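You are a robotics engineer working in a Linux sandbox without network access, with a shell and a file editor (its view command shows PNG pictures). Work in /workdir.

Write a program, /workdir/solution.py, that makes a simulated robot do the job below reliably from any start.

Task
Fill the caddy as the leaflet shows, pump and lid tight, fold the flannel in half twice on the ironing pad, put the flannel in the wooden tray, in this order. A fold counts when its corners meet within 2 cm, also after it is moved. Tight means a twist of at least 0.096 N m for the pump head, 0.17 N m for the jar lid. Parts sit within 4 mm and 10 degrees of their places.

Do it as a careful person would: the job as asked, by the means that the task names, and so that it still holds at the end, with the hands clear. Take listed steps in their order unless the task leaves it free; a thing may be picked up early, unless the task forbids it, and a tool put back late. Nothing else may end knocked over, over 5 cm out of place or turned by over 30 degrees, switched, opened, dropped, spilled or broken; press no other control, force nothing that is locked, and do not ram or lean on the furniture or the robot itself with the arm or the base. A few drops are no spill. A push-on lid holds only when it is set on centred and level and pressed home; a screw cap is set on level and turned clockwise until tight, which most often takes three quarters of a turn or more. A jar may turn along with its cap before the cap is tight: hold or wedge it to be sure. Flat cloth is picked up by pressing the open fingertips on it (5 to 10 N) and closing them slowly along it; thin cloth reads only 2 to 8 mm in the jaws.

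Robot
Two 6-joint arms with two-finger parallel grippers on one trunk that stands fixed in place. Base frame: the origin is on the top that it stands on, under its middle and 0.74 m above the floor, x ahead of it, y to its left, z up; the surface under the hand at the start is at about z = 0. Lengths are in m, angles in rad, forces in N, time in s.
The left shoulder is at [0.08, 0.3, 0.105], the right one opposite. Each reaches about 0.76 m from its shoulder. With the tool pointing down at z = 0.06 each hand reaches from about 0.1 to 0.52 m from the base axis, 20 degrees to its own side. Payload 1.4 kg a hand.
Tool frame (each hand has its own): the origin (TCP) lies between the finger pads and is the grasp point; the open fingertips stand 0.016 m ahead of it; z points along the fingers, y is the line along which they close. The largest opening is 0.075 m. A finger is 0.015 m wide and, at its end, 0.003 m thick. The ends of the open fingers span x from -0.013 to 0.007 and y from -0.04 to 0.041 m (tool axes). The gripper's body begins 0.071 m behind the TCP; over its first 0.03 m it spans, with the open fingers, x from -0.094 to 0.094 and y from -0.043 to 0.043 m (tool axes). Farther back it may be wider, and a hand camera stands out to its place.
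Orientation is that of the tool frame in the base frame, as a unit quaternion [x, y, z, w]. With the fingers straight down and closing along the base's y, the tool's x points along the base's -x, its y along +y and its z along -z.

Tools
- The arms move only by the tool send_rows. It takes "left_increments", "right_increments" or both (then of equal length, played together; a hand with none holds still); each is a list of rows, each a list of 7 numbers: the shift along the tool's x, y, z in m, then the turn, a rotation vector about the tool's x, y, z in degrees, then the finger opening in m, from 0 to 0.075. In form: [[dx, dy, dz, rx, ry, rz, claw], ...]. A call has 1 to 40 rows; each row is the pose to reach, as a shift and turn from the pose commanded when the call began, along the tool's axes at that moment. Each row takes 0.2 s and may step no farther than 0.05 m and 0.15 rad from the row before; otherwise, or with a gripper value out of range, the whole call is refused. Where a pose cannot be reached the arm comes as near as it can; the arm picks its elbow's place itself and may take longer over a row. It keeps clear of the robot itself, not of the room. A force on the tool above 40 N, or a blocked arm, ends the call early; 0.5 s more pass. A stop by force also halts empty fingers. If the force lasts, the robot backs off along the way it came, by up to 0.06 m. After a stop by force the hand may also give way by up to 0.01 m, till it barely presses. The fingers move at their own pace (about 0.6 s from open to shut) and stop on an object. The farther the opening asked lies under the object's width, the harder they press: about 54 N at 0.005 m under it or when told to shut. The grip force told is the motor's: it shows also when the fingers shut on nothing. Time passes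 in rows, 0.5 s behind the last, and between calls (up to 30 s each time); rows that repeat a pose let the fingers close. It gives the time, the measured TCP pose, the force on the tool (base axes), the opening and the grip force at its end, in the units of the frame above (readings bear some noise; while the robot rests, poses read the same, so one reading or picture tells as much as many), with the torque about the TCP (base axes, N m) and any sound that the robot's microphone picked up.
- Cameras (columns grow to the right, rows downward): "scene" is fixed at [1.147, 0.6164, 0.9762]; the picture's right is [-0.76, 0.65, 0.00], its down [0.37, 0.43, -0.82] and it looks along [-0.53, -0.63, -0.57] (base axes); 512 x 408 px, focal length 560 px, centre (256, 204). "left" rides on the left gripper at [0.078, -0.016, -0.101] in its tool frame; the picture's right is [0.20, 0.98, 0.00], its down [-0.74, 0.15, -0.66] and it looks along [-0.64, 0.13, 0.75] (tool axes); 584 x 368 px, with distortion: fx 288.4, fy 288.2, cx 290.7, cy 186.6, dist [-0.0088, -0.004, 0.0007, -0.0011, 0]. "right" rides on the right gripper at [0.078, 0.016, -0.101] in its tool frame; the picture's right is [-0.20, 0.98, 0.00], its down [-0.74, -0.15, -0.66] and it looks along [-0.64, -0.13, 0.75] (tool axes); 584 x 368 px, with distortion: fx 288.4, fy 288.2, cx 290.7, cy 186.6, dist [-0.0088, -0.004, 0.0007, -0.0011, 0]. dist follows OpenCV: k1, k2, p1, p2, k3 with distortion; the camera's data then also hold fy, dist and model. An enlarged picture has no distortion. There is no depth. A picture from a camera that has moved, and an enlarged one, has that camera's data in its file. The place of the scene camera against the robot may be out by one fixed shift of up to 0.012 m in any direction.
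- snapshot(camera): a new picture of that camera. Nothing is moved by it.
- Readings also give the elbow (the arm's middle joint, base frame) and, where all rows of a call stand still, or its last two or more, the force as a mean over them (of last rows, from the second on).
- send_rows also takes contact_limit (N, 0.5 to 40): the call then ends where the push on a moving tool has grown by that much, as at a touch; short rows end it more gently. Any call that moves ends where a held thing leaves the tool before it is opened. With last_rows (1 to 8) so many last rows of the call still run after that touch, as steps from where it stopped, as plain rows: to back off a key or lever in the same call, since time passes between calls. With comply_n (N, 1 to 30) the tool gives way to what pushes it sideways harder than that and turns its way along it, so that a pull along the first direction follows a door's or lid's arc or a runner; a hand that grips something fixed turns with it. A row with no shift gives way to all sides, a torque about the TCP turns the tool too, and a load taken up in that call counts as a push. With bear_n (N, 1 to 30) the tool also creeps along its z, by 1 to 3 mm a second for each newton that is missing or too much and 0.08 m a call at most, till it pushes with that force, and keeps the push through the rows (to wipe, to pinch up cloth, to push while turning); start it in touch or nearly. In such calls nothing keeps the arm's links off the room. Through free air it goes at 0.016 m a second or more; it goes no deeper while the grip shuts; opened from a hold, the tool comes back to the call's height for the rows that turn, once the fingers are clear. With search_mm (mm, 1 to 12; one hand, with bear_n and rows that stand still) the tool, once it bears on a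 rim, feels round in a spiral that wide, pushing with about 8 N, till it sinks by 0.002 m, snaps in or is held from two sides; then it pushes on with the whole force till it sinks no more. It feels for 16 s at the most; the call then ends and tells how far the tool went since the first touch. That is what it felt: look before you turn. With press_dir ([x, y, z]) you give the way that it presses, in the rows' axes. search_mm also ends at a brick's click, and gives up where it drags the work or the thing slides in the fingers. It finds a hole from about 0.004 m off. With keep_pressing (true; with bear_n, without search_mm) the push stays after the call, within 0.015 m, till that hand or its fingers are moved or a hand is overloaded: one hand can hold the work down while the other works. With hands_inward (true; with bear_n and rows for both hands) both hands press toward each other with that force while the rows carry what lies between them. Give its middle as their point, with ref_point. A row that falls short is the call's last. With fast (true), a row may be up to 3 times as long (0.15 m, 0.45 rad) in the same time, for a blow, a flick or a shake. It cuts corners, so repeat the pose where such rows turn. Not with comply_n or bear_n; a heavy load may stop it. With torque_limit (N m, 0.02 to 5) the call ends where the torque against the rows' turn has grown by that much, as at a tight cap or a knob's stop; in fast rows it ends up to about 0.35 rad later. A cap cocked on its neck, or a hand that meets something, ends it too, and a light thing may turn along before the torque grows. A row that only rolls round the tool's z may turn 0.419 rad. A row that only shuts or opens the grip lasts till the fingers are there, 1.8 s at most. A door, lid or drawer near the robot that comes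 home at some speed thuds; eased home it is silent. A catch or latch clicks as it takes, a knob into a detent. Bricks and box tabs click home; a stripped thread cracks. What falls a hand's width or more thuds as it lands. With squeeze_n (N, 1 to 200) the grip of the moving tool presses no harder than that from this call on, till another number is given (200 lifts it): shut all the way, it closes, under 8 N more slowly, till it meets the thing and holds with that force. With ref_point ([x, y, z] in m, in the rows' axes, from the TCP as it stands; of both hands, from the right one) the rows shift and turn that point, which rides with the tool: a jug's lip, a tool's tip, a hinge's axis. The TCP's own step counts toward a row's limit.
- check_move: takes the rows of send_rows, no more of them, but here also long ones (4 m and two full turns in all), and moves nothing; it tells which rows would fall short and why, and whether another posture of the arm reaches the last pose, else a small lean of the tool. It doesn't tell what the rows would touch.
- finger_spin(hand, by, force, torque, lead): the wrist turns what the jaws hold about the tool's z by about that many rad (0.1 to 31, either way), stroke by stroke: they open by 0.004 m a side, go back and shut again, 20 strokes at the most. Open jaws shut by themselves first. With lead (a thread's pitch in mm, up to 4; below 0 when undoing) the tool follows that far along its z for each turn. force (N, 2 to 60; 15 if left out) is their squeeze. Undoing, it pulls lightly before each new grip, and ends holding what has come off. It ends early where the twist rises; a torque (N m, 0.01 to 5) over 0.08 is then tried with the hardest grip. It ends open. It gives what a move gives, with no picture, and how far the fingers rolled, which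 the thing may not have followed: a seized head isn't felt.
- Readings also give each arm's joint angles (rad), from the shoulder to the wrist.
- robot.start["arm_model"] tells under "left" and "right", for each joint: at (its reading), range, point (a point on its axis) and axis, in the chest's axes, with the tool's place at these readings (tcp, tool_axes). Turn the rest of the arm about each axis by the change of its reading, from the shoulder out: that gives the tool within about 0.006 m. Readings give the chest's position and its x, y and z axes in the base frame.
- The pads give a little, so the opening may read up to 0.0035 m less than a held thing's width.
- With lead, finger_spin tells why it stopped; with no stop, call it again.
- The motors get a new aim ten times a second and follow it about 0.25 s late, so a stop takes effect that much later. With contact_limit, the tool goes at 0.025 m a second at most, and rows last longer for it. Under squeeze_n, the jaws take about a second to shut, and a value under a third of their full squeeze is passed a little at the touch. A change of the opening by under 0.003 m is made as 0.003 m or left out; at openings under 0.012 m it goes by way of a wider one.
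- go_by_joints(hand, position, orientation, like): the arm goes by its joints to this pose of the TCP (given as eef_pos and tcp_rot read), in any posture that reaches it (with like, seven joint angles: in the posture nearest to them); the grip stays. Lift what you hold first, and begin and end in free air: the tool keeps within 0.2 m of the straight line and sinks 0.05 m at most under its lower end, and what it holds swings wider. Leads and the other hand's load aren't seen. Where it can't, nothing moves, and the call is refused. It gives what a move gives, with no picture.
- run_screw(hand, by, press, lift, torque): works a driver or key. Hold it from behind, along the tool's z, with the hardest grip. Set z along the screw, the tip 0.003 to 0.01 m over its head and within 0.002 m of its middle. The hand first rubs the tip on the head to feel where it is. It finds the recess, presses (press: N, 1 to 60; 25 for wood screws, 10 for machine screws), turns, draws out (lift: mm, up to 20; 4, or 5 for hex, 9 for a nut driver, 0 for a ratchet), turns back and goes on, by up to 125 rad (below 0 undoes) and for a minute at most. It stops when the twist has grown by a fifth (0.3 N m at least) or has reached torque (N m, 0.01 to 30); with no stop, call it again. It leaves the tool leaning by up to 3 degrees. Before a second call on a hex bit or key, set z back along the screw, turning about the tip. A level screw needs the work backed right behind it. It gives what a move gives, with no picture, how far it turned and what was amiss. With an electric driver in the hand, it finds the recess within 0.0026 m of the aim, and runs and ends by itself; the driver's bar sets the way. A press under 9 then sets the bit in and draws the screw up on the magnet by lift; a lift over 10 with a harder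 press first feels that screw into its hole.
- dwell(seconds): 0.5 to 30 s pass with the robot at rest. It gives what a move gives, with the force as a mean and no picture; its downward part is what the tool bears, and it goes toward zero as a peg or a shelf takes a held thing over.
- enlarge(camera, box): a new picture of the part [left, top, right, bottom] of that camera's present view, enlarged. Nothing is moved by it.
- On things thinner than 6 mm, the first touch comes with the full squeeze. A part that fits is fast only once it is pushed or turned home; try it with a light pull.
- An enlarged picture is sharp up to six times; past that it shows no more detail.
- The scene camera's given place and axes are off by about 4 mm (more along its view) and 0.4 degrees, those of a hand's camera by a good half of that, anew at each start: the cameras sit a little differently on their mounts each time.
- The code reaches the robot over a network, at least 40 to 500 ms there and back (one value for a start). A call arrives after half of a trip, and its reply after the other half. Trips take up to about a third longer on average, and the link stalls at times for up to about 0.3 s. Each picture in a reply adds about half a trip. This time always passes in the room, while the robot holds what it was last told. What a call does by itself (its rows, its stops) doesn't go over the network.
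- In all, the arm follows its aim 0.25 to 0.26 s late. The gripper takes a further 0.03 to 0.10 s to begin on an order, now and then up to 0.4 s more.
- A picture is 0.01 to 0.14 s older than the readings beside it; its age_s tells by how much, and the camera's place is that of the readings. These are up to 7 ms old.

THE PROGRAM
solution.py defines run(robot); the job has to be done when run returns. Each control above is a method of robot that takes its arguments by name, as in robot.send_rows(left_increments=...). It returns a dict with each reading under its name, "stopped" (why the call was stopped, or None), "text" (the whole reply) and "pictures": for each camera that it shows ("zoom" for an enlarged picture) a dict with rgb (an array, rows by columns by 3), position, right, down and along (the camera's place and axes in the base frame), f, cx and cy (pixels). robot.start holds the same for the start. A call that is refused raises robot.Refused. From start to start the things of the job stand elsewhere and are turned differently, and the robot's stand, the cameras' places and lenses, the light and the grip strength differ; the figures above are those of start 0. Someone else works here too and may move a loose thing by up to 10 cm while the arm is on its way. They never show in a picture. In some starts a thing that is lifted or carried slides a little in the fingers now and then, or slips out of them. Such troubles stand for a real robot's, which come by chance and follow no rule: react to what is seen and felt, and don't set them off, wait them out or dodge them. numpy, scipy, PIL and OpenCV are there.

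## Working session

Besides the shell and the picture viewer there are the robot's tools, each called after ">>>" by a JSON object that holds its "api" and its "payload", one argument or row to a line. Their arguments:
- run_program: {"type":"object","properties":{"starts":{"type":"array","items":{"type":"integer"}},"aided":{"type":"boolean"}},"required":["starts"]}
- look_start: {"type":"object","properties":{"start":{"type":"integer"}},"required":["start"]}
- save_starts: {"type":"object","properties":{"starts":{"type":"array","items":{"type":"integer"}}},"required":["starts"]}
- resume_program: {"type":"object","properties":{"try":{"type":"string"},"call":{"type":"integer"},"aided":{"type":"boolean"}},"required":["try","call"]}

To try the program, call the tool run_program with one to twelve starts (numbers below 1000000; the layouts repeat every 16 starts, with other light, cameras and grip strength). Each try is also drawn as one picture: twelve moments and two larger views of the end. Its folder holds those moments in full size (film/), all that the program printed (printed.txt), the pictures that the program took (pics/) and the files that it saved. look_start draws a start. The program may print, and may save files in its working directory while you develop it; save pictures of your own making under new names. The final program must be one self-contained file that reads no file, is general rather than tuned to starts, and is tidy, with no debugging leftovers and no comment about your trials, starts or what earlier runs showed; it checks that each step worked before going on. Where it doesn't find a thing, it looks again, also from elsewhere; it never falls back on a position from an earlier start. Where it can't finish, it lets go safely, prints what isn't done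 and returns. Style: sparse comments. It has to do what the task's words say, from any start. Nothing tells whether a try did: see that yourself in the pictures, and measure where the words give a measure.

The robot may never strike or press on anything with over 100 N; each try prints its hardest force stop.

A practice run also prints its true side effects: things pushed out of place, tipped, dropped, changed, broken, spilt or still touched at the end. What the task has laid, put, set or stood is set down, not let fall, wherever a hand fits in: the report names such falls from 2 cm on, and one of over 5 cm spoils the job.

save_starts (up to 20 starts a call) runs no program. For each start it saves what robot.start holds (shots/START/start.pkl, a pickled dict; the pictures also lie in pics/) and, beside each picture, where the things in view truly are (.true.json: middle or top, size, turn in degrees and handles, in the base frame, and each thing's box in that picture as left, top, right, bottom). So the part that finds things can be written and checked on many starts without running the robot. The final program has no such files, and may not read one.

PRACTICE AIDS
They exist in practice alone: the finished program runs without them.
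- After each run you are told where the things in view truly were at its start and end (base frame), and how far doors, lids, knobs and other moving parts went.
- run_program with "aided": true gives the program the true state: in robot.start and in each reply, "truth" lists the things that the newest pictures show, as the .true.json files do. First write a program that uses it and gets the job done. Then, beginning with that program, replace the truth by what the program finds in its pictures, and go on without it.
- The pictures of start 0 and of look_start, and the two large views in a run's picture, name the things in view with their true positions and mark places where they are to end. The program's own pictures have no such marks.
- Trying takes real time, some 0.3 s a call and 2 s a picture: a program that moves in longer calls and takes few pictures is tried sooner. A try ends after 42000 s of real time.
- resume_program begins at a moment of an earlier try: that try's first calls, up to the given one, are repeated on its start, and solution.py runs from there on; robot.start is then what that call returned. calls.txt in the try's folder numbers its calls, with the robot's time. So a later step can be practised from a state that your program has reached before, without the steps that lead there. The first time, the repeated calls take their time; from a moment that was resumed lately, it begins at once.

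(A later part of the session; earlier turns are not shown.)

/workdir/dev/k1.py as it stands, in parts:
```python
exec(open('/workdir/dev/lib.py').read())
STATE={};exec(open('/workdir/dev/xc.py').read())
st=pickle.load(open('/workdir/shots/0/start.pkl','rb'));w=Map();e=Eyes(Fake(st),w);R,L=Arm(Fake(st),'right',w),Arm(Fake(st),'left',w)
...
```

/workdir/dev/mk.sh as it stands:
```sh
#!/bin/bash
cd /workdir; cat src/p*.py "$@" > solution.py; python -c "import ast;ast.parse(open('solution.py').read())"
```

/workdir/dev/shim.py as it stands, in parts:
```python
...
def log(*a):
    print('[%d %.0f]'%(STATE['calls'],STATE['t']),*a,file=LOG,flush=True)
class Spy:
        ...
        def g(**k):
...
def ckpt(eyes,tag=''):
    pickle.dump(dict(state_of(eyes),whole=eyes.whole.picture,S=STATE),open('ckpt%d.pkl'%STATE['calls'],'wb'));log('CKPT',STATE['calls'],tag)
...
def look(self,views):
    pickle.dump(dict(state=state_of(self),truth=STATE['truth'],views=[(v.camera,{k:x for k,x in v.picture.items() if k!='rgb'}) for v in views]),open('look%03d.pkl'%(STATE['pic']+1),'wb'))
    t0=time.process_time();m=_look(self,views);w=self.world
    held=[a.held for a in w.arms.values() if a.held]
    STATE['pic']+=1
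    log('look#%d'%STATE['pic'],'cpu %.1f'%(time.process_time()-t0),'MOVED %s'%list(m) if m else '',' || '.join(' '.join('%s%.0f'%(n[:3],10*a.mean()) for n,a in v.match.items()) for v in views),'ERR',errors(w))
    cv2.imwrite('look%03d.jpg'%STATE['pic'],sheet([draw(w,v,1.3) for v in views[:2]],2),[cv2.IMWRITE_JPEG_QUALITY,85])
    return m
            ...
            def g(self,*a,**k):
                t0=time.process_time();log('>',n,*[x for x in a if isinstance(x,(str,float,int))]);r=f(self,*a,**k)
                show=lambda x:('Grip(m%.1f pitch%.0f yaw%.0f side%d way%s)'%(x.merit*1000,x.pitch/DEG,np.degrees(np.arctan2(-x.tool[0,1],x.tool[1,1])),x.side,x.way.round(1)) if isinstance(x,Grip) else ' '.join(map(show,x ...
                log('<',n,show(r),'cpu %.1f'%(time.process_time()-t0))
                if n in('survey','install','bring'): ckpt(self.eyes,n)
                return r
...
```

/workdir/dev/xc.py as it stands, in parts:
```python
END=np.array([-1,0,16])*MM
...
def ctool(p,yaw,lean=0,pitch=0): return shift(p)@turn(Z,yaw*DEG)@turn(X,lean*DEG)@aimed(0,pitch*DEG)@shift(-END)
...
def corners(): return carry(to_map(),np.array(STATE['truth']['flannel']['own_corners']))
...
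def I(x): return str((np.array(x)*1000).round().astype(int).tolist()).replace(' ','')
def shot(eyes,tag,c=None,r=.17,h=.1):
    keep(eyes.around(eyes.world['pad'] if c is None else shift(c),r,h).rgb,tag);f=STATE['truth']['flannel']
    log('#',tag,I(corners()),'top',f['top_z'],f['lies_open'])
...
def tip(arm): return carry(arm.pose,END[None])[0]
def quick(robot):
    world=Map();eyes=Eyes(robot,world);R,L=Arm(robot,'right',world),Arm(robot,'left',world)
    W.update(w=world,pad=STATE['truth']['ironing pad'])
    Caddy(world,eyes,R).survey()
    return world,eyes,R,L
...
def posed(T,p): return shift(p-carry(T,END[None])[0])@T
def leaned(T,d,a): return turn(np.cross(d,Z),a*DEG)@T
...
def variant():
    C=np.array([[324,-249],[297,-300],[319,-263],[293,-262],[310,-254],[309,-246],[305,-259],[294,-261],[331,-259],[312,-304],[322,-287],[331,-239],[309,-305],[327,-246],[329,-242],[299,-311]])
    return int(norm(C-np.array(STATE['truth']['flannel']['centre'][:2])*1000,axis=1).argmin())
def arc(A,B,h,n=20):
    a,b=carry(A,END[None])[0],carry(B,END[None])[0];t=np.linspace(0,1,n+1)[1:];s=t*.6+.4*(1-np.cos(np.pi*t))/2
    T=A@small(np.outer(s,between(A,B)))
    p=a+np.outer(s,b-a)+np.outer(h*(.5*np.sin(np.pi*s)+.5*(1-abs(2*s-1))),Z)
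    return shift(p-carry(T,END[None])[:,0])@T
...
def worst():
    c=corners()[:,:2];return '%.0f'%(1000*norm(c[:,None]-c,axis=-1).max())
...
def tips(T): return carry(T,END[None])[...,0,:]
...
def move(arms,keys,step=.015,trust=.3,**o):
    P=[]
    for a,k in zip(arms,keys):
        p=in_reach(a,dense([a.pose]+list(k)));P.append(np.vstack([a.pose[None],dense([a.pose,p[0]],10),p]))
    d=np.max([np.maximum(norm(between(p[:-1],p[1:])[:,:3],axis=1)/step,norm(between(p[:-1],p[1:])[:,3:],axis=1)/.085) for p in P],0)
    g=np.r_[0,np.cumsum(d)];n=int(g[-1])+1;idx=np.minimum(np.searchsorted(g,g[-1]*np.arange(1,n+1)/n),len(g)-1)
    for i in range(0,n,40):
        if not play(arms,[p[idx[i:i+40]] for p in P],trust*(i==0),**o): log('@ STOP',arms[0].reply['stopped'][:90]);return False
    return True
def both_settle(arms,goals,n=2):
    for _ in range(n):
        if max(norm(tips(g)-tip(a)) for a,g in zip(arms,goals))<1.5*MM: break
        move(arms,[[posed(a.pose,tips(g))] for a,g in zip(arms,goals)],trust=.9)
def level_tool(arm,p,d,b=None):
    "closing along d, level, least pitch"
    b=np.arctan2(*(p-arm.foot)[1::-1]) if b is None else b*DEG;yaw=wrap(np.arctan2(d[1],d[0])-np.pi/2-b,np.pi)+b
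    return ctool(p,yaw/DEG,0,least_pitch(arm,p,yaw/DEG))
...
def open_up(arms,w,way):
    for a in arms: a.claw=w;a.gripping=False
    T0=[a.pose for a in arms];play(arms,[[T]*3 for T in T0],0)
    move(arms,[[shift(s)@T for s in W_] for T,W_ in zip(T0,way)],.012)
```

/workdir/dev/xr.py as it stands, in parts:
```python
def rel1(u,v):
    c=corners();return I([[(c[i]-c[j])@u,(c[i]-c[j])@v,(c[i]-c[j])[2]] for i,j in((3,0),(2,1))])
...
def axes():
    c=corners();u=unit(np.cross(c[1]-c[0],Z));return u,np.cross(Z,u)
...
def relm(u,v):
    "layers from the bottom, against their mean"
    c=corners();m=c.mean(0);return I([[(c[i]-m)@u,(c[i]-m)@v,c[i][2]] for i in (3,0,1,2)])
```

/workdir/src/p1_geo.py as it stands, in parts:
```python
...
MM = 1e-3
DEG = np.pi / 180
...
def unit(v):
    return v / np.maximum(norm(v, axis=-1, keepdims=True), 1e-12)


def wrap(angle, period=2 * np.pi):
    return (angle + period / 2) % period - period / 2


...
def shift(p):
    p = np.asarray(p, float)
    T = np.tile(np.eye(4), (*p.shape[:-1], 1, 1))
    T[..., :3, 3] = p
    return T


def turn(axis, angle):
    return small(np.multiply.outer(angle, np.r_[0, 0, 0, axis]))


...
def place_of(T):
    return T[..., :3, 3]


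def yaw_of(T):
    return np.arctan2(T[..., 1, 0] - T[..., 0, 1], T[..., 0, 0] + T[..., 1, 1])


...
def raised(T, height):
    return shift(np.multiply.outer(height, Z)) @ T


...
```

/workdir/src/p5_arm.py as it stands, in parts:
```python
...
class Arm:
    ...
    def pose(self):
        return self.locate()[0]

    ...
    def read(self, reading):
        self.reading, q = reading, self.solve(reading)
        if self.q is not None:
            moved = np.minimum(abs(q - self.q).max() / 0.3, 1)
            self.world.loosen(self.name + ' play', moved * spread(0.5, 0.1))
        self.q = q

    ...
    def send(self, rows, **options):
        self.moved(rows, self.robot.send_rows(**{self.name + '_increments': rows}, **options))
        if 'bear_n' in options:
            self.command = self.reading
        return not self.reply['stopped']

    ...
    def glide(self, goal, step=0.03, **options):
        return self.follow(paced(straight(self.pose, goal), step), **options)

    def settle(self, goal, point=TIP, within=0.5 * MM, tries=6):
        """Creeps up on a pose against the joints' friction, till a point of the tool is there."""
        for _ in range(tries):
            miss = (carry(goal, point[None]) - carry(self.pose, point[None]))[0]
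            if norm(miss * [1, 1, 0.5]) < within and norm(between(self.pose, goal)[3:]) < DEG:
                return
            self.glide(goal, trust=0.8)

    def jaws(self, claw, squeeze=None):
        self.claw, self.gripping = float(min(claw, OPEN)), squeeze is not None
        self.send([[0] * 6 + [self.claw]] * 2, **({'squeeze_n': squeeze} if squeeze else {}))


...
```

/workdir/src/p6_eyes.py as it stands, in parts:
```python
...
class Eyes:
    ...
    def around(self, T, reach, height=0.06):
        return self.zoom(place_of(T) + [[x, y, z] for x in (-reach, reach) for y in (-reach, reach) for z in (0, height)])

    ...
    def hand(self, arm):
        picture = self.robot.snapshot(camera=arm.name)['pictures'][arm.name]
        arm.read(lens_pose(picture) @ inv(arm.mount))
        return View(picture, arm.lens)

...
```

```bash
cd /workdir; cat > dev/xa.py <<'EOF'
def nip(eyes,arm,T,w,force=7,stay=0*Z,need=1.5,look=True):
    "stay: the direction of the finger that keeps its place"
    p=tips(T)
    for k in range(3):
        arm.claw=w;arm.gripping=False
        if not k:
            arm.go(raised(T,.04))
            if look: eyes.look([eyes.hand(arm),eyes.around(eyes.world['pad'],.19)])
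        arm.glide(raised(T,.007),8*MM);arm.settle(raised(T,.006),END,.7*MM,2)
        pd=lambda:(-arm.command[2,:3]).tolist()
        arm.send([[0]*6+[w]]*8,bear_n=force,press_dir=pd(),squeeze_n=40)
        a=tip(arm);arm.claw=0;arm.gripping=True
        for j in range(5):
            e=arm.command[:3,:3].T@stay/2;w0=arm.width;claws=[x for x in np.arange(w0-.008,.013,-.008)]+[0,0,0]
            if arm.send([(e*(w0-max(x-.008,.006))+e/max(norm(e),1e-9)*.004).tolist()+[0,0,0,x] for x in claws],bear_n=force,press_dir=pd()): break
        log('@ NIP',arm.name,'at',I(a-p),'drift',I(tip(arm)-a),'w %.1f'%(arm.width*1000))
        if arm.width>need*MM: return True
        arm.jaws(w);arm.glide(raised(arm.pose,.025));arm.command=arm.reading
def lift0(A,by):
    move(A,[[shift(by)@a.pose] for a in A],.012)
    for a in A: a.command=a.reading
def heading(d): return np.degrees(np.arctan2(d[1],d[0]))
def brush(eyes,R,p,d,length,z):
    p=p*[1,1,0]+z*Z;T=level_tool(R,p,d);R.claw=0;R.gripping=False;R.go(raised(T,.04))
    R.glide(raised(T,.002),.012);move((R,),[[shift(length*d)@T,shift((length+.01)*d+.04*Z)@T]],.012);eyes.around(eyes.world['pad'],.19)
def fold1_mid(eyes,R,L,inset=.045,low=.016,lean=20,off=-.006,w=.07):
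    u,v=axes();A=(R,L);yaw=heading(u)-90;tilt=(0,25)
    for a,s,(i,j),b in zip(A,(1,-1),((0,3),(1,2)),tilt):
        c=corners();m=(c[i]+c[j])/2+s*inset*v+off*u;m[2]=.025
        if s<0: m=m+((tip(R)-m)@u)*u
        nip(eyes,a,ctool(m,yaw,0,b),w,6)
    shot(eyes,'pinched');c=corners();log('@ halves',I([(c[i]-tip(a))@u for a,k in zip(A,((0,3),(1,2))) for i in k]),'side',I([(c[i]-tip(a))@v for a,k in zip(A,((0,3),(1,2))) for i in k]))
    lift0(A,.025*Z);P=place_of(eyes.world['pad']);m=(tip(R)+tip(L))/2;half=(tip(L)-tip(R))@v/2-.001;m=m*[1,1,0]+((P-m)@u)*u+.01*v
    K=lambda s,z,a:[posed(leaned(ctool(m,yaw,0,b),u,a),m+s*u+k*half*v+(.022+z)*Z) for k,b in zip((-1,1),tilt)]
    go=lambda ks,st:move(A,list(zip(*[K(*k) for k in ks])),st)
    go([(0,.09,15),(.02,.15,35),(.07,.15,40)],.018);shot(eyes,'hung',m+.07*u,.19,.18);log('@ hung',rel1(u,v))
    go([(.05,.118,40),(-.04,.075,35),(-.085,.04,(35+lean)/2),(-.105,low,lean)],.014);shot(eyes,'laid');log('@ laid',rel1(u,v))
    open_up(A,.035,[[-.02*a.pose[:3,2],-.04*a.pose[:3,2]+.03*Z] for a in A]);L.go(ctool([.25,.3,.12],0));shot(eyes,'fold1');ckpt(eyes)
    log('@ FOLD1',low,lean,rel1(u,v))
def fold2_lean(eyes,R,depth,over,lean=45,off=.05,low=.05):
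    c=corners();c[:,2]=.031;u,v=axes();a=c[1]+max((c[2]-c[1])@v,0)*v*0;w=min(depth+.012,.075);p=a-off*u-(depth-w/2)*v
    nip(eyes,R,posed(leaned(level_tool(R,p,v),-v,6),p),w,8,-v)
    lift0((R,),.012*Z);move((R,),[[shift(.06*v+.01*Z)@R.pose]],.012);shot(eyes,'pinch2')
    c=corners();b=c[0]*[1,1,0]+low*Z
    held=.282-(tip(R)-b)@v;log('@ EDGE held',I([held,(tip(R)-a)@u]));q=b-off*u+(held-over)*v
    move((R,),[[shift(-.02*v+.015*Z)@R.pose]],.012)
    B=posed(leaned(ctool(q,heading(u)),v,lean),q)
    move((R,),[arc(R.pose,B,.07,6)]);both_settle((R,),[B]);shot(eyes,'laid2');log('@ tip',I(tip(R)-q),'lean %.0f'%np.degrees(np.arcsin(R.pose[:3,2]@v)))
    back=-R.pose[:3,2];open_up((R,),.03,[[.03*back,.06*back+.01*Z,.07*back+.04*Z]]);shot(eyes,'fold2');log('@ FOLD2',depth,over,relm(u,v),worst());ckpt(eyes)
    return u,v
def relay(eyes,R,u,v,kind):
    c=corners();top=(c[1]+c[2])/2;low=(c[0]+c[3])/2;over=(low-top)@v
    if over<.025: return
    if kind: w=.06;p=c[1]-.045*u+.012*v;T=level_tool(R,p*[1,1,0]+.031*Z,u);stay=-u
    else: w=.058;p=c[1]-.05*u+.017*v;p[2]=.031;T=posed(leaned(level_tool(R,p,v),v,6),p);stay=v
    nip(eyes,R,T,w,8,stay);shot(eyes,'regrip');k=corners();log('@ low moved',I((k[0]+k[3])/2-low))
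    by=((k[0]+k[3])/2-top)*[1,1,0]+(p+stay*(w/2-.005)-tip(R))*[1,1,0];T=R.pose;lift0((R,),.015*Z+.005*v)
    G=posed(T,(tips(T)+by)*[1,1,0]+.047*Z)
    move((R,),[[shift(.035*v+.04*Z)@G,shift(.012*v+.02*Z)@G,G]],.012);both_settle((R,),[G]);shot(eyes,'relaid')
    open_up((R,),.045,[[.02*Z-.012*stay,.06*Z-.012*stay]]);shot(eyes,'relay');log('@ RELAY',kind,relm(u,v),worst());ckpt(eyes)
def carry_diag(eyes,R,u,v,depth,bear):
    c=corners();d=unit(v-u);p=c.mean(0)+depth*d;p[2]=.038;before=(c-c.mean(0));w=.075
    nip(eyes,R,level_tool(R,p,unit(u+v)),w,8);shot(eyes,'pinch3');T=R.pose;lift0((R,),.03*Z)
    tray=eyes.world['tray'];rot=wrap(yaw_of(tray)-heading(u)*DEG-45*DEG,np.pi/2)+45*DEG;Q=turn(Z,rot)[:3,:3];d2=Q@d
    q=place_of(tray)*[1,1,0]+(depth-.105)*d2;G=posed(turn(Z,rot)@T,q+.024*Z);h=.14+(.1-depth)*.5;sw=(.1-depth)*d2
    move((R,),[[posed(T,tips(T)*[1,1,0]+h*Z),posed(G,q+h*Z+sw)]],.02);shot(eyes,'hung',q,.15,.15)
    move((R,),[[posed(G,q+.07*Z+.5*sw),G]],.012);shot(eyes,'down',q,.15,.05);R.claw=w;R.gripping=False
    if bear:
        pd=lambda:(-R.command[2,:3]).tolist();R.send([[0]*7]*5,bear_n=4,press_dir=pd());R.send([[0]*6+[x] for x in np.arange(.022,.07,.008)],bear_n=4,press_dir=pd())
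        R.claw=R.width
    else: R.send([[0]*6+[x] for x in np.arange(.022,.07,.008)]);R.claw=R.width
    move((R,),[[raised(R.pose,.06)]],.012);shot(eyes,'tray',q,.15,.05);c=corners();after=(c-c.mean(0))@Q
    log('@ CARRY',depth,bear,'change',I([[(after-before)[i]@u,(after-before)[i]@v] for i in (3,0,1,2)]),'z',I(c[:,2]),worst())
def experiment(robot):
    world,eyes,R,L=quick(robot);V=variant()
    fold1_mid(eyes,R,L,low=(.012,.022)[V%2],lean=(15,45)[V//2%2])
    u,v=fold2_lean(eyes,R,(.045,.06)[V//2%2],.055 if V%3==2 else 0)
    if V%3==2: relay(eyes,R,u,v,V%2)
    carry_diag(eyes,R,u,v,(.045,.07,.1)[V//4%3],V%2)
EOF
python - <<'EOF'
import re
s=open('/workdir/dev/xc.py').read()
s=s.replace("g=np.r_[0,np.cumsum(d)];n=int(g[-1])+1;idx","g=np.r_[0,np.cumsum(d)];n=int(g[-1])+1\n    if d.max()>1: log('@ JUMP %.1f'%d.max())\n    idx")
open('/workdir/dev/xc.py','w').write(s)
EOF
dev/mk.sh dev/devutil.py dev/shim.py dev/xc.py dev/xr.py dev/xa.py
```

```text
(no output)
```

>>> {"api": "run_program", "payload": {
  "starts": [0,1,2,3,4,5,6,7,8,9,10,11],
  "aided": true
}}

```text
start 0: the program ran to its end; ended at 142 s after 68 calls; force stops 0; side effects: none; picture: runs/025_start0/film.png
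truly, at the start (base frame, m): dispenser bottle middle [0.331, -0.718, 0.049], turned 115.0 degrees; hand cream jar middle [0.336, -0.536, 0.021], turned 95.0 degrees; tealight holder middle [0.423, -0.653, 0.017], turned 89.0 degrees; red tealight middle [0.422, -0.572, 0.008], turned 62.0 degrees; amber glass shade middle [0.423, -0.491, 0.028], turned 89.0 degrees; soap dish middle [0.496, -0.669, 0.008], turned -173.0 degrees; slatted soap rest middle [0.335, -0.472, 0.008], turned 90.0 degrees; honey soap middle [0.495, -0.511, 0.011], turned 171.0 degrees; pump head middle [0.351, -0.62, 0.051], turned 95.0 degrees; jar lid middle [0.415, -0.771, 0.007], turned 91.0 degrees; flannel middle [0.324, -0.249, 0.025], its own corners [[0.48, -0.384, 0.026], [0.459, -0.103, 0.027], [0.176, -0.119, 0.025], [0.197, -0.4, 0.025]], 100% lying open; ironing pad top [0.325, -0.25, 0.022], turned 92.0 degrees; wooden tray top [0.231, 0.061, 0.005], turned 82.0 degrees; bamboo caddy middle [0.23, -0.615, 0.009], turned 90.0 degrees; caddy leaflet middle [0.059, -0.654, 0.133], turned 90.0 degrees; pump block middle [0.344, -0.621, 0.027], turned 95.0 degrees
truly, at the end (base frame, m): dispenser bottle middle [0.331, -0.718, 0.049], turned 115.0 degrees; hand cream jar middle [0.336, -0.536, 0.021], turned 95.0 degrees; tealight holder middle [0.423, -0.653, 0.017], turned 89.0 degrees; red tealight middle [0.422, -0.572, 0.008], turned 62.0 degrees; amber glass shade middle [0.423, -0.491, 0.028], turned 89.0 degrees; soap dish middle [0.496, -0.669, 0.008], turned -173.0 degrees; slatted soap rest middle [0.335, -0.472, 0.008], turned 90.0 degrees; honey soap middle [0.495, -0.511, 0.011], turned 171.0 degrees; pump head middle [0.351, -0.62, 0.051], turned 95.0 degrees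; jar lid middle [0.415, -0.771, 0.007], turned 91.0 degrees; flannel middle [0.247, 0.083, 0.026], its own corners [[0.326, 0.146, 0.026], [0.313, 0.145, 0.03], [0.296, 0.129, 0.043], [0.322, 0.13, 0.019]], 23% lying open; ironing pad top [0.325, -0.25, 0.022], turned 92.0 degrees; wooden tray middle [0.231, 0.061, 0.015], turned 82.0 degrees; ironing pad middle [0.325, -0.25, 0.011], turned 92.0 degrees

start 1: the program ran to its end; ended at 133 s after 68 calls; force stops 0; side effects: none; picture: runs/025_start1/film.png
truly, at the start (base frame, m): dispenser bottle middle [0.283, -0.778, 0.049], turned 113.0 degrees; hand cream jar middle [0.275, -0.604, 0.021], turned 82.0 degrees; tealight holder middle [0.37, -0.695, 0.017], turned 90.0 degrees; red tealight middle [0.434, -0.636, 0.008], turned 73.0 degrees; amber glass shade middle [0.367, -0.556, 0.028], turned 75.0 degrees; soap dish middle [0.455, -0.785, 0.008], turned 179.0 degrees; slatted soap rest middle [0.285, -0.522, 0.008], turned 90.0 degrees; honey soap middle [0.448, -0.557, 0.011], turned -158.0 degrees; pump head middle [0.301, -0.697, 0.051], turned 98.0 degrees; jar lid middle [0.382, -0.774, 0.007], turned 91.0 degrees; flannel middle [0.297, -0.3, 0.025], its own corners [[0.462, -0.425, 0.026], [0.424, -0.146, 0.027], [0.142, -0.18, 0.025], [0.181, -0.459, 0.025]], 100% lying open; ironing pad top [0.299, -0.301, 0.022], turned 95.0 degrees; wooden tray top [0.23, 0.028, 0.005], turned 89.0 degrees; bamboo caddy middle [0.18, -0.665, 0.009], turned 90.0 degrees; caddy leaflet middle [-0.06, -0.607, 0.133], turned 81.0 degrees; pump block middle [0.295, -0.698, 0.027], turned 98.0 degrees
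truly, at the end (base frame, m): dispenser bottle middle [0.283, -0.778, 0.049], turned 113.0 degrees; hand cream jar middle [0.275, -0.604, 0.021], turned 82.0 degrees; tealight holder middle [0.37, -0.695, 0.017], turned 90.0 degrees; red tealight middle [0.434, -0.636, 0.008], turned 73.0 degrees; amber glass shade middle [0.367, -0.556, 0.028], turned 75.0 degrees; soap dish middle [0.455, -0.785, 0.008], turned 179.0 degrees; slatted soap rest middle [0.285, -0.522, 0.008], turned 90.0 degrees; honey soap middle [0.448, -0.557, 0.011], turned -158.0 degrees; pump head middle [0.301, -0.697, 0.051], turned 98.0 degrees; jar lid middle [0.382, -0.774, 0.007], turned 91.0 degrees; flannel middle [0.263, 0.03, 0.03], its own corners [[0.284, 0.056, 0.02], [0.369, 0.077, 0.03], [0.181, 0.064, 0.008], [0.304, 0.04, 0.007]], 26% lying open; ironing pad top [0.299, -0.301, 0.022], turned 95.0 degrees; wooden tray top [0.231, 0.027, 0.005], turned 89.0 degrees; wooden tray middle [0.231, 0.027, 0.015], turned 89.0 degrees; ironing pad middle [0.299, -0.301, 0.011], turned 95.0 degrees

start 2: the program ran to its end; ended at 141 s after 67 calls; force stops 0; side effects: none; picture: runs/025_start2/film.png
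truly, at the start (base frame, m): dispenser bottle middle [0.325, -0.729, 0.049], turned 102.0 degrees; hand cream jar middle [0.349, -0.558, 0.021], turned 85.0 degrees; tealight holder middle [0.42, -0.645, 0.017], turned 90.0 degrees; red tealight middle [0.42, -0.585, 0.008], turned 90.0 degrees; amber glass shade middle [0.433, -0.519, 0.028], turned 72.0 degrees; soap dish middle [0.504, -0.678, 0.008], turned 171.0 degrees; slatted soap rest middle [0.344, -0.487, 0.008], turned 85.0 degrees; honey soap middle [0.51, -0.549, 0.011], turned -178.0 degrees; pump head middle [0.345, -0.637, 0.051], turned 105.0 degrees; jar lid middle [0.416, -0.758, 0.007], turned 69.0 degrees; flannel middle [0.319, -0.263, 0.025], its own corners [[0.473, -0.4, 0.026], [0.458, -0.119, 0.027], [0.174, -0.13, 0.025], [0.19, -0.411, 0.025]], 100% lying open; ironing pad top [0.321, -0.264, 0.022], turned 91.0 degrees; wooden tray top [0.23, 0.053, 0.005], turned 79.0 degrees; bamboo caddy middle [0.23, -0.615, 0.009], turned 90.0 degrees; pump block middle [0.339, -0.638, 0.027], turned 105.0 degrees; caddy leaflet middle [-0.012, -0.643, 0.133], turned 91.0 degrees
truly, at the end (base frame, m): dispenser bottle middle [0.325, -0.729, 0.049], turned 102.0 degrees; hand cream jar middle [0.349, -0.558, 0.021], turned 85.0 degrees; tealight holder middle [0.42, -0.645, 0.017], turned 90.0 degrees; red tealight middle [0.42, -0.585, 0.008], turned 90.0 degrees; amber glass shade middle [0.433, -0.519, 0.028], turned 72.0 degrees; soap dish middle [0.504, -0.678, 0.008], turned 171.0 degrees; slatted soap rest middle [0.344, -0.487, 0.008], turned 85.0 degrees; honey soap middle [0.51, -0.549, 0.011], turned -178.0 degrees; pump head middle [0.345, -0.637, 0.051], turned 105.0 degrees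; jar lid middle [0.416, -0.758, 0.007], turned 69.0 degrees; flannel middle [0.243, 0.057, 0.026], its own corners [[0.316, 0.12, 0.035], [0.339, 0.093, 0.008], [0.34, 0.102, 0.035], [0.186, 0.116, 0.008]], 29% lying open; ironing pad top [0.321, -0.264, 0.022], turned 91.0 degrees; wooden tray middle [0.23, 0.053, 0.015], turned 79.0 degrees; ironing pad middle [0.321, -0.264, 0.011], turned 91.0 degrees

start 3: the program ran to its end; ended at 120 s after 66 calls; force stops 0; side effects: none; picture: runs/025_start3/film.png
truly, at the start (base frame, m): dispenser bottle middle [0.351, -0.719, 0.049], turned 86.0 degrees; hand cream jar middle [0.326, -0.539, 0.021], turned 94.0 degrees; tealight holder middle [0.42, -0.645, 0.017], turned 90.0 degrees; red tealight middle [0.42, -0.585, 0.008], turned 90.0 degrees; amber glass shade middle [0.429, -0.517, 0.028], turned 86.0 degrees; soap dish middle [0.497, -0.669, 0.008], turned 178.0 degrees; slatted soap rest middle [0.345, -0.467, 0.008], turned 88.0 degrees; honey soap middle [0.505, -0.552, 0.011], turned 168.0 degrees; pump head middle [0.342, -0.618, 0.051], turned 81.0 degrees; jar lid middle [0.448, -0.753, 0.007], turned 89.0 degrees; flannel middle [0.293, -0.262, 0.025], its own corners [[0.444, -0.402, 0.026], [0.434, -0.121, 0.027], [0.15, -0.127, 0.025], [0.16, -0.408, 0.025]], 100% lying open; ironing pad top [0.294, -0.263, 0.022], turned 90.0 degrees; wooden tray top [0.255, 0.064, 0.005], turned 81.0 degrees; bamboo caddy middle [0.23, -0.615, 0.009], turned 90.0 degrees; pump block middle [0.336, -0.617, 0.027], turned 81.0 degrees; caddy leaflet middle [-0.015, -0.64, 0.133], turned 81.0 degrees
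truly, at the end (base frame, m): dispenser bottle middle [0.351, -0.719, 0.049], turned 86.0 degrees; hand cream jar middle [0.326, -0.539, 0.021], turned 94.0 degrees; tealight holder middle [0.42, -0.645, 0.017], turned 90.0 degrees; red tealight middle [0.42, -0.585, 0.008], turned 90.0 degrees; amber glass shade middle [0.429, -0.517, 0.028], turned 86.0 degrees; soap dish middle [0.497, -0.669, 0.008], turned 178.0 degrees; slatted soap rest middle [0.345, -0.467, 0.008], turned 88.0 degrees; honey soap middle [0.505, -0.552, 0.011], turned 168.0 degrees; pump head middle [0.342, -0.618, 0.051], turned 81.0 degrees; jar lid middle [0.448, -0.753, 0.007], turned 89.0 degrees; flannel middle [0.255, 0.075, 0.027], its own corners [[0.349, 0.126, 0.01], [0.348, 0.124, 0.018], [0.331, 0.119, 0.035], [0.301, 0.094, 0.008]], 25% lying open; ironing pad top [0.294, -0.263, 0.022], turned 90.0 degrees; wooden tray top [0.255, 0.064, 0.005], turned 81.0 degrees; wooden tray middle [0.255, 0.064, 0.015], turned 81.0 degrees; ironing pad middle [0.294, -0.263, 0.011], turned 90.0 degrees

start 4: the program ran to its end; ended at 179 s after 68 calls; force stops 0; side effects: none; picture: runs/025_start4/film.png
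truly, at the start (base frame, m): dispenser bottle middle [0.33, -0.739, 0.049], turned 98.0 degrees; hand cream jar middle [0.321, -0.55, 0.021], turned 84.0 degrees; tealight holder middle [0.414, -0.646, 0.017], turned 94.0 degrees; red tealight middle [0.411, -0.562, 0.008], turned 96.0 degrees; amber glass shade middle [0.42, -0.48, 0.028], turned 79.0 degrees; soap dish middle [0.501, -0.695, 0.008], turned 161.0 degrees; slatted soap rest middle [0.335, -0.472, 0.008], turned 90.0 degrees; honey soap middle [0.505, -0.492, 0.011], turned -162.0 degrees; pump head middle [0.339, -0.631, 0.051], turned 87.0 degrees; jar lid middle [0.413, -0.769, 0.007], turned 82.0 degrees; flannel middle [0.31, -0.254, 0.025], its own corners [[0.457, -0.399, 0.026], [0.455, -0.118, 0.027], [0.172, -0.114, 0.025], [0.173, -0.396, 0.025]], 100% lying open; ironing pad top [0.311, -0.255, 0.022], turned 88.0 degrees; wooden tray top [0.363, 0.072, 0.005], turned 78.0 degrees; bamboo caddy middle [0.23, -0.615, 0.009], turned 90.0 degrees; caddy leaflet middle [0.022, -0.671, 0.133], turned 99.0 degrees; pump block middle [0.333, -0.63, 0.027], turned 87.0 degrees
truly, at the end (base frame, m): dispenser bottle middle [0.33, -0.739, 0.049], turned 98.0 degrees; hand cream jar middle [0.321, -0.55, 0.021], turned 84.0 degrees; tealight holder middle [0.414, -0.646, 0.017], turned 94.0 degrees; red tealight middle [0.411, -0.562, 0.008], turned 96.0 degrees; amber glass shade middle [0.42, -0.48, 0.028], turned 79.0 degrees; soap dish middle [0.501, -0.695, 0.008], turned 161.0 degrees; slatted soap rest middle [0.335, -0.472, 0.008], turned 90.0 degrees; honey soap middle [0.505, -0.492, 0.011], turned -162.0 degrees; pump head middle [0.339, -0.631, 0.051], turned 87.0 degrees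; jar lid middle [0.413, -0.769, 0.007], turned 82.0 degrees; flannel middle [0.369, 0.086, 0.024], its own corners [[0.464, 0.137, 0.012], [0.461, 0.141, 0.02], [0.453, 0.136, 0.028], [0.406, 0.084, 0.008]], 26% lying open; ironing pad top [0.311, -0.255, 0.022], turned 88.0 degrees; wooden tray top [0.363, 0.072, 0.005], turned 78.0 degrees; wooden tray middle [0.363, 0.072, 0.015], turned 78.0 degrees; ironing pad middle [0.311, -0.255, 0.011], turned 88.0 degrees

start 5: the program ran to its end; ended at 163 s after 83 calls; force stops 0; side effects: none; picture: runs/025_start5/film.png
truly, at the start (base frame, m): dispenser bottle middle [0.344, -0.704, 0.049], turned 110.0 degrees; hand cream jar middle [0.33, -0.542, 0.021], turned 86.0 degrees; tealight holder middle [0.422, -0.648, 0.017], turned 89.0 degrees; red tealight middle [0.437, -0.567, 0.008], turned 52.0 degrees; amber glass shade middle [0.429, -0.47, 0.028], turned 73.0 degrees; soap dish middle [0.502, -0.695, 0.008], turned -170.0 degrees; slatted soap rest middle [0.338, -0.457, 0.008], turned 84.0 degrees; honey soap middle [0.513, -0.497, 0.011], turned 167.0 degrees; pump head middle [0.348, -0.619, 0.051], turned 93.0 degrees; jar lid middle [0.423, -0.746, 0.007], turned 97.0 degrees; flannel middle [0.309, -0.246, 0.025], its own corners [[0.465, -0.381, 0.026], [0.446, -0.101, 0.027], [0.162, -0.115, 0.025], [0.181, -0.396, 0.025]], 100% lying open; ironing pad top [0.31, -0.247, 0.022], turned 91.0 degrees; wooden tray top [0.295, 0.084, 0.005], turned 77.0 degrees; bamboo caddy middle [0.23, -0.615, 0.009], turned 90.0 degrees; pump block middle [0.342, -0.619, 0.027], turned 93.0 degrees; caddy leaflet middle [0.002, -0.656, 0.133], turned 100.0 degrees
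truly, at the end (base frame, m): dispenser bottle middle [0.344, -0.704, 0.049], turned 110.0 degrees; hand cream jar middle [0.33, -0.542, 0.021], turned 86.0 degrees; tealight holder middle [0.422, -0.648, 0.017], turned 89.0 degrees; red tealight middle [0.437, -0.567, 0.008], turned 52.0 degrees; amber glass shade middle [0.429, -0.47, 0.028], turned 73.0 degrees; soap dish middle [0.502, -0.695, 0.008], turned -170.0 degrees; slatted soap rest middle [0.338, -0.457, 0.008], turned 84.0 degrees; honey soap middle [0.513, -0.497, 0.011], turned 167.0 degrees; pump head middle [0.348, -0.619, 0.051], turned 93.0 degrees; jar lid middle [0.423, -0.746, 0.007], turned 97.0 degrees; flannel middle [0.304, 0.095, 0.022], its own corners [[0.383, 0.049, 0.012], [0.391, 0.154, 0.008], [0.378, 0.149, 0.02], [0.366, 0.061, 0.008]], 30% lying open; ironing pad top [0.31, -0.247, 0.022], turned 91.0 degrees; wooden tray top [0.295, 0.084, 0.005], turned 77.0 degrees; wooden tray middle [0.295, 0.084, 0.015], turned 77.0 degrees; ironing pad middle [0.31, -0.247, 0.011], turned 91.0 degrees

start 6: the program ran to its end; ended at 134 s after 67 calls; force stops 0; side effects: none; picture: runs/025_start6/film.png
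truly, at the start (base frame, m): dispenser bottle middle [0.325, -0.703, 0.049], turned 98.0 degrees; hand cream jar middle [0.335, -0.545, 0.021], turned 90.0 degrees; tealight holder middle [0.416, -0.648, 0.017], turned 94.0 degrees; red tealight middle [0.46, -0.57, 0.008], turned 87.0 degrees; amber glass shade middle [0.431, -0.503, 0.028], turned 94.0 degrees; soap dish middle [0.505, -0.705, 0.008], turned -176.0 degrees; slatted soap rest middle [0.351, -0.48, 0.008], turned 89.0 degrees; honey soap middle [0.505, -0.487, 0.011], turned -163.0 degrees; pump head middle [0.327, -0.621, 0.051], turned 89.0 degrees; jar lid middle [0.415, -0.758, 0.007], turned 102.0 degrees; flannel middle [0.305, -0.259, 0.025], its own corners [[0.457, -0.4, 0.026], [0.447, -0.119, 0.027], [0.163, -0.124, 0.025], [0.173, -0.405, 0.025]], 100% lying open; ironing pad top [0.307, -0.261, 0.022], turned 90.0 degrees; wooden tray top [0.304, 0.09, 0.005], turned 118.0 degrees; bamboo caddy middle [0.23, -0.615, 0.009], turned 90.0 degrees; pump block middle [0.321, -0.621, 0.027], turned 89.0 degrees; caddy leaflet middle [0.065, -0.688, 0.133], turned 89.0 degrees
truly, at the end (base frame, m): dispenser bottle middle [0.325, -0.703, 0.049], turned 98.0 degrees; hand cream jar middle [0.335, -0.545, 0.021], turned 90.0 degrees; tealight holder middle [0.416, -0.648, 0.017], turned 94.0 degrees; red tealight middle [0.46, -0.57, 0.008], turned 87.0 degrees; amber glass shade middle [0.431, -0.503, 0.028], turned 94.0 degrees; soap dish middle [0.505, -0.705, 0.008], turned -176.0 degrees; slatted soap rest middle [0.351, -0.48, 0.008], turned 89.0 degrees; honey soap middle [0.505, -0.487, 0.011], turned -163.0 degrees; pump head middle [0.327, -0.621, 0.051], turned 89.0 degrees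; jar lid middle [0.415, -0.758, 0.007], turned 102.0 degrees; flannel middle [0.312, 0.09, 0.026], its own corners [[0.422, 0.057, 0.008], [0.422, 0.062, 0.013], [0.403, 0.085, 0.029], [0.342, 0.106, 0.008]], 25% lying open; ironing pad top [0.307, -0.261, 0.022], turned 90.0 degrees; wooden tray top [0.304, 0.09, 0.005], turned 118.0 degrees; wooden tray middle [0.304, 0.09, 0.015], turned 118.0 degrees; ironing pad middle [0.307, -0.261, 0.011], turned 90.0 degrees

start 7: the program ran to its end; ended at 129 s after 70 calls; force stops 0; side effects: none; picture: runs/025_start7/film.png
truly, at the start (base frame, m): dispenser bottle middle [0.333, -0.716, 0.049], turned 86.0 degrees; hand cream jar middle [0.352, -0.552, 0.021], turned 91.0 degrees; tealight holder middle [0.409, -0.647, 0.017], turned 85.0 degrees; red tealight middle [0.414, -0.581, 0.008], turned 95.0 degrees; amber glass shade middle [0.431, -0.51, 0.028], turned 100.0 degrees; soap dish middle [0.496, -0.726, 0.008], turned 179.0 degrees; slatted soap rest middle [0.351, -0.488, 0.008], turned 92.0 degrees; honey soap middle [0.514, -0.53, 0.011], turned 173.0 degrees; pump head middle [0.327, -0.627, 0.051], turned 90.0 degrees; jar lid middle [0.41, -0.717, 0.007], turned 90.0 degrees; flannel middle [0.294, -0.261, 0.025], its own corners [[0.449, -0.398, 0.026], [0.432, -0.117, 0.027], [0.149, -0.129, 0.025], [0.165, -0.41, 0.025]], 100% lying open; ironing pad top [0.295, -0.262, 0.022], turned 91.0 degrees; wooden tray top [0.348, 0.072, 0.005], turned 123.0 degrees; bamboo caddy middle [0.23, -0.615, 0.009], turned 90.0 degrees; pump block middle [0.321, -0.627, 0.027], turned 90.0 degrees; caddy leaflet middle [0.011, -0.652, 0.133], turned 90.0 degrees
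truly, at the end (base frame, m): dispenser bottle middle [0.333, -0.716, 0.049], turned 86.0 degrees; hand cream jar middle [0.352, -0.552, 0.021], turned 91.0 degrees; tealight holder middle [0.409, -0.647, 0.017], turned 85.0 degrees; red tealight middle [0.414, -0.581, 0.008], turned 95.0 degrees; amber glass shade middle [0.431, -0.51, 0.028], turned 100.0 degrees; soap dish middle [0.496, -0.726, 0.008], turned 179.0 degrees; slatted soap rest middle [0.351, -0.488, 0.008], turned 92.0 degrees; honey soap middle [0.514, -0.53, 0.011], turned 173.0 degrees; pump head middle [0.327, -0.627, 0.051], turned 90.0 degrees; jar lid middle [0.41, -0.717, 0.007], turned 90.0 degrees; flannel middle [0.354, 0.071, 0.025], its own corners [[0.463, 0.072, 0.008], [0.463, 0.063, 0.009], [0.428, 0.042, 0.029], [0.393, 0.09, 0.008]], 28% lying open; ironing pad top [0.295, -0.262, 0.022], turned 91.0 degrees; wooden tray top [0.348, 0.072, 0.005], turned 123.0 degrees; wooden tray middle [0.348, 0.072, 0.015], turned 123.0 degrees; ironing pad middle [0.295, -0.262, 0.011], turned 91.0 degrees

start 8: the program ran to its end; ended at 152 s after 86 calls; force stops 0; side effects: none; picture: runs/025_start8/film.png
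truly, at the start (base frame, m): dispenser bottle middle [0.334, -0.735, 0.049], turned 72.0 degrees; hand cream jar middle [0.324, -0.549, 0.021], turned 89.0 degrees; tealight holder middle [0.42, -0.645, 0.017], turned 90.0 degrees; red tealight middle [0.389, -0.557, 0.008], turned 92.0 degrees; amber glass shade middle [0.503, -0.478, 0.028], turned 102.0 degrees; soap dish middle [0.5, -0.672, 0.008], turned -174.0 degrees; slatted soap rest middle [0.368, -0.467, 0.008], turned 83.0 degrees; honey soap middle [0.499, -0.572, 0.011], turned 177.0 degrees; pump head middle [0.338, -0.639, 0.051], turned 97.0 degrees; jar lid middle [0.447, -0.761, 0.007], turned 76.0 degrees; flannel middle [0.331, -0.259, 0.025], its own corners [[0.482, -0.399, 0.026], [0.472, -0.118, 0.027], [0.188, -0.123, 0.025], [0.198, -0.405, 0.025]], 100% lying open; ironing pad top [0.332, -0.26, 0.022], turned 90.0 degrees; wooden tray top [0.367, 0.056, 0.005], turned 73.0 degrees; bamboo caddy middle [0.23, -0.615, 0.009], turned 90.0 degrees; caddy leaflet middle [0.011, -0.67, 0.133], turned 95.0 degrees; pump block middle [0.332, -0.639, 0.027], turned 97.0 degrees
truly, at the end (base frame, m): dispenser bottle middle [0.334, -0.735, 0.049], turned 72.0 degrees; hand cream jar middle [0.324, -0.549, 0.021], turned 89.0 degrees; tealight holder middle [0.42, -0.645, 0.017], turned 90.0 degrees; red tealight middle [0.389, -0.557, 0.008], turned 92.0 degrees; amber glass shade middle [0.503, -0.478, 0.028], turned 102.0 degrees; soap dish middle [0.5, -0.672, 0.008], turned -174.0 degrees; slatted soap rest middle [0.368, -0.467, 0.008], turned 83.0 degrees; honey soap middle [0.499, -0.572, 0.011], turned 177.0 degrees; pump head middle [0.338, -0.639, 0.051], turned 97.0 degrees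; jar lid middle [0.447, -0.761, 0.007], turned 76.0 degrees; flannel middle [0.381, 0.064, 0.028], its own corners [[0.449, 0.118, 0.008], [0.46, 0.09, 0.008], [0.469, 0.098, 0.024], [0.387, 0.042, 0.007]], 23% lying open; ironing pad top [0.332, -0.26, 0.022], turned 90.0 degrees; wooden tray middle [0.367, 0.056, 0.015], turned 73.0 degrees; ironing pad middle [0.332, -0.26, 0.011], turned 90.0 degrees

start 9: the program ran to its end; ended at 123 s after 67 calls; force stops 0; side effects: none; picture: runs/025_start9/film.png
truly, at the start (base frame, m): dispenser bottle middle [0.281, -0.802, 0.049], turned 83.0 degrees; hand cream jar middle [0.271, -0.609, 0.021], turned 88.0 degrees; tealight holder middle [0.365, -0.698, 0.017], turned 89.0 degrees; red tealight middle [0.369, -0.622, 0.008], turned 78.0 degrees; amber glass shade middle [0.383, -0.537, 0.028], turned 81.0 degrees; soap dish middle [0.45, -0.766, 0.008], turned 173.0 degrees; slatted soap rest middle [0.281, -0.537, 0.008], turned 84.0 degrees; honey soap middle [0.441, -0.649, 0.011], turned 157.0 degrees; pump head middle [0.292, -0.682, 0.051], turned 92.0 degrees; jar lid middle [0.369, -0.805, 0.007], turned 70.0 degrees; flannel middle [0.312, -0.304, 0.025], its own corners [[0.474, -0.432, 0.026], [0.442, -0.153, 0.027], [0.159, -0.181, 0.025], [0.191, -0.46, 0.025]], 100% lying open; ironing pad top [0.313, -0.305, 0.022], turned 94.0 degrees; wooden tray top [0.19, 0.039, 0.005], turned 94.0 degrees; bamboo caddy middle [0.18, -0.665, 0.009], turned 90.0 degrees; caddy leaflet middle [-0.083, -0.624, 0.133], turned 91.0 degrees; pump block middle [0.285, -0.682, 0.027], turned 92.0 degrees
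truly, at the end (base frame, m): dispenser bottle middle [0.281, -0.802, 0.049], turned 83.0 degrees; hand cream jar middle [0.271, -0.609, 0.021], turned 88.0 degrees; tealight holder middle [0.365, -0.698, 0.017], turned 89.0 degrees; red tealight middle [0.369, -0.622, 0.008], turned 78.0 degrees; amber glass shade middle [0.383, -0.537, 0.028], turned 81.0 degrees; soap dish middle [0.45, -0.766, 0.008], turned 173.0 degrees; slatted soap rest middle [0.281, -0.537, 0.008], turned 84.0 degrees; honey soap middle [0.441, -0.649, 0.011], turned 157.0 degrees; pump head middle [0.292, -0.682, 0.051], turned 92.0 degrees; jar lid middle [0.369, -0.805, 0.007], turned 70.0 degrees; flannel middle [0.187, 0.041, 0.024], its own corners [[0.264, 0.112, 0.008], [0.271, 0.11, 0.016], [0.249, 0.119, 0.014], [0.212, -0.004, 0.008]], 26% lying open; ironing pad top [0.313, -0.305, 0.022], turned 94.0 degrees; wooden tray top [0.19, 0.039, 0.005], turned 94.0 degrees; wooden tray middle [0.19, 0.039, 0.015], turned 94.0 degrees; ironing pad middle [0.313, -0.305, 0.011], turned 94.0 degrees

start 10: the program ran to its end; ended at 123 s after 69 calls; force stops 0; side effects: wr face cloth is still touched; picture: runs/025_start10/film.png
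truly, at the start (base frame, m): dispenser bottle middle [0.279, -0.804, 0.049], turned 103.0 degrees; hand cream jar middle [0.3, -0.628, 0.021], turned 100.0 degrees; tealight holder middle [0.37, -0.695, 0.017], turned 90.0 degrees; red tealight middle [0.432, -0.601, 0.008], turned 97.0 degrees; amber glass shade middle [0.373, -0.519, 0.028], turned 116.0 degrees; soap dish middle [0.449, -0.786, 0.008], turned -176.0 degrees; slatted soap rest middle [0.285, -0.504, 0.008], turned 93.0 degrees; honey soap middle [0.456, -0.527, 0.011], turned -179.0 degrees; pump head middle [0.29, -0.717, 0.051], turned 106.0 degrees; jar lid middle [0.376, -0.803, 0.007], turned 87.0 degrees; flannel middle [0.322, -0.287, 0.025], its own corners [[0.473, -0.428, 0.026], [0.463, -0.147, 0.027], [0.179, -0.151, 0.025], [0.189, -0.433, 0.025]], 100% lying open; ironing pad top [0.323, -0.288, 0.022], turned 90.0 degrees; wooden tray top [0.339, 0.036, 0.005], turned 94.0 degrees; bamboo caddy middle [0.18, -0.665, 0.009], turned 90.0 degrees; caddy leaflet middle [-0.031, -0.724, 0.133], turned 90.0 degrees; pump block middle [0.284, -0.718, 0.027], turned 106.0 degrees
truly, at the end (base frame, m): dispenser bottle middle [0.279, -0.804, 0.049], turned 103.0 degrees; hand cream jar middle [0.3, -0.628, 0.021], turned 100.0 degrees; tealight holder middle [0.37, -0.695, 0.017], turned 90.0 degrees; red tealight middle [0.432, -0.601, 0.008], turned 97.0 degrees; amber glass shade middle [0.373, -0.519, 0.028], turned 116.0 degrees; soap dish middle [0.449, -0.786, 0.008], turned -176.0 degrees; slatted soap rest middle [0.285, -0.504, 0.008], turned 93.0 degrees; honey soap middle [0.456, -0.527, 0.011], turned -179.0 degrees; pump head middle [0.29, -0.717, 0.051], turned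 106.0 degrees; jar lid middle [0.376, -0.803, 0.007], turned 87.0 degrees; flannel middle [0.348, 0.037, 0.026], its own corners [[0.393, -0.042, 0.008], [0.421, -0.007, 0.008], [0.42, 0.044, 0.03], [0.374, -0.006, 0.008]], 26% lying open; ironing pad top [0.323, -0.288, 0.022], turned 90.0 degrees; wooden tray top [0.339, 0.036, 0.005], turned 94.0 degrees; wooden tray middle [0.339, 0.036, 0.015], turned 94.0 degrees; ironing pad middle [0.323, -0.288, 0.011], turned 90.0 degrees

start 11: the program ran to its end; ended at 190 s after 85 calls; force stops 0; side effects: none; picture: runs/025_start11/film.png
truly, at the start (base frame, m): dispenser bottle middle [0.325, -0.72, 0.049], turned 103.0 degrees; hand cream jar middle [0.332, -0.559, 0.021], turned 92.0 degrees; tealight holder middle [0.42, -0.645, 0.017], turned 90.0 degrees; red tealight middle [0.42, -0.585, 0.008], turned 90.0 degrees; amber glass shade middle [0.428, -0.519, 0.028], turned 86.0 degrees; soap dish middle [0.499, -0.674, 0.008], turned 168.0 degrees; slatted soap rest middle [0.342, -0.484, 0.008], turned 73.0 degrees; honey soap middle [0.509, -0.532, 0.011], turned 176.0 degrees; pump head middle [0.33, -0.64, 0.051], turned 94.0 degrees; jar lid middle [0.413, -0.727, 0.007], turned 91.0 degrees; flannel middle [0.331, -0.239, 0.025], its own corners [[0.479, -0.384, 0.026], [0.476, -0.102, 0.027], [0.192, -0.101, 0.025], [0.195, -0.382, 0.025]], 100% lying open; ironing pad top [0.332, -0.241, 0.022], turned 88.0 degrees; wooden tray top [0.266, 0.085, 0.005], turned 79.0 degrees; bamboo caddy middle [0.23, -0.615, 0.009], turned 90.0 degrees; caddy leaflet middle [0.048, -0.641, 0.133], turned 92.0 degrees; pump block middle [0.324, -0.641, 0.027], turned 94.0 degrees
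truly, at the end (base frame, m): dispenser bottle middle [0.325, -0.72, 0.049], turned 103.0 degrees; hand cream jar middle [0.332, -0.559, 0.021], turned 92.0 degrees; tealight holder middle [0.42, -0.645, 0.017], turned 90.0 degrees; red tealight middle [0.42, -0.585, 0.008], turned 90.0 degrees; amber glass shade middle [0.428, -0.519, 0.028], turned 86.0 degrees; soap dish middle [0.499, -0.674, 0.008], turned 168.0 degrees; slatted soap rest middle [0.342, -0.484, 0.008], turned 73.0 degrees; honey soap middle [0.509, -0.532, 0.011], turned 176.0 degrees; pump head middle [0.33, -0.64, 0.051], turned 94.0 degrees; jar lid middle [0.413, -0.727, 0.007], turned 91.0 degrees; flannel middle [0.287, 0.103, 0.024], its own corners [[0.346, 0.12, 0.013], [0.353, 0.104, 0.008], [0.362, 0.154, 0.01], [0.298, 0.087, 0.008]], 27% lying open; ironing pad top [0.332, -0.241, 0.022], turned 88.0 degrees; wooden tray top [0.266, 0.085, 0.005], turned 79.0 degrees; wooden tray middle [0.266, 0.085, 0.015], turned 79.0 degrees; ironing pad middle [0.332, -0.241, 0.011], turned 88.0 degrees
```

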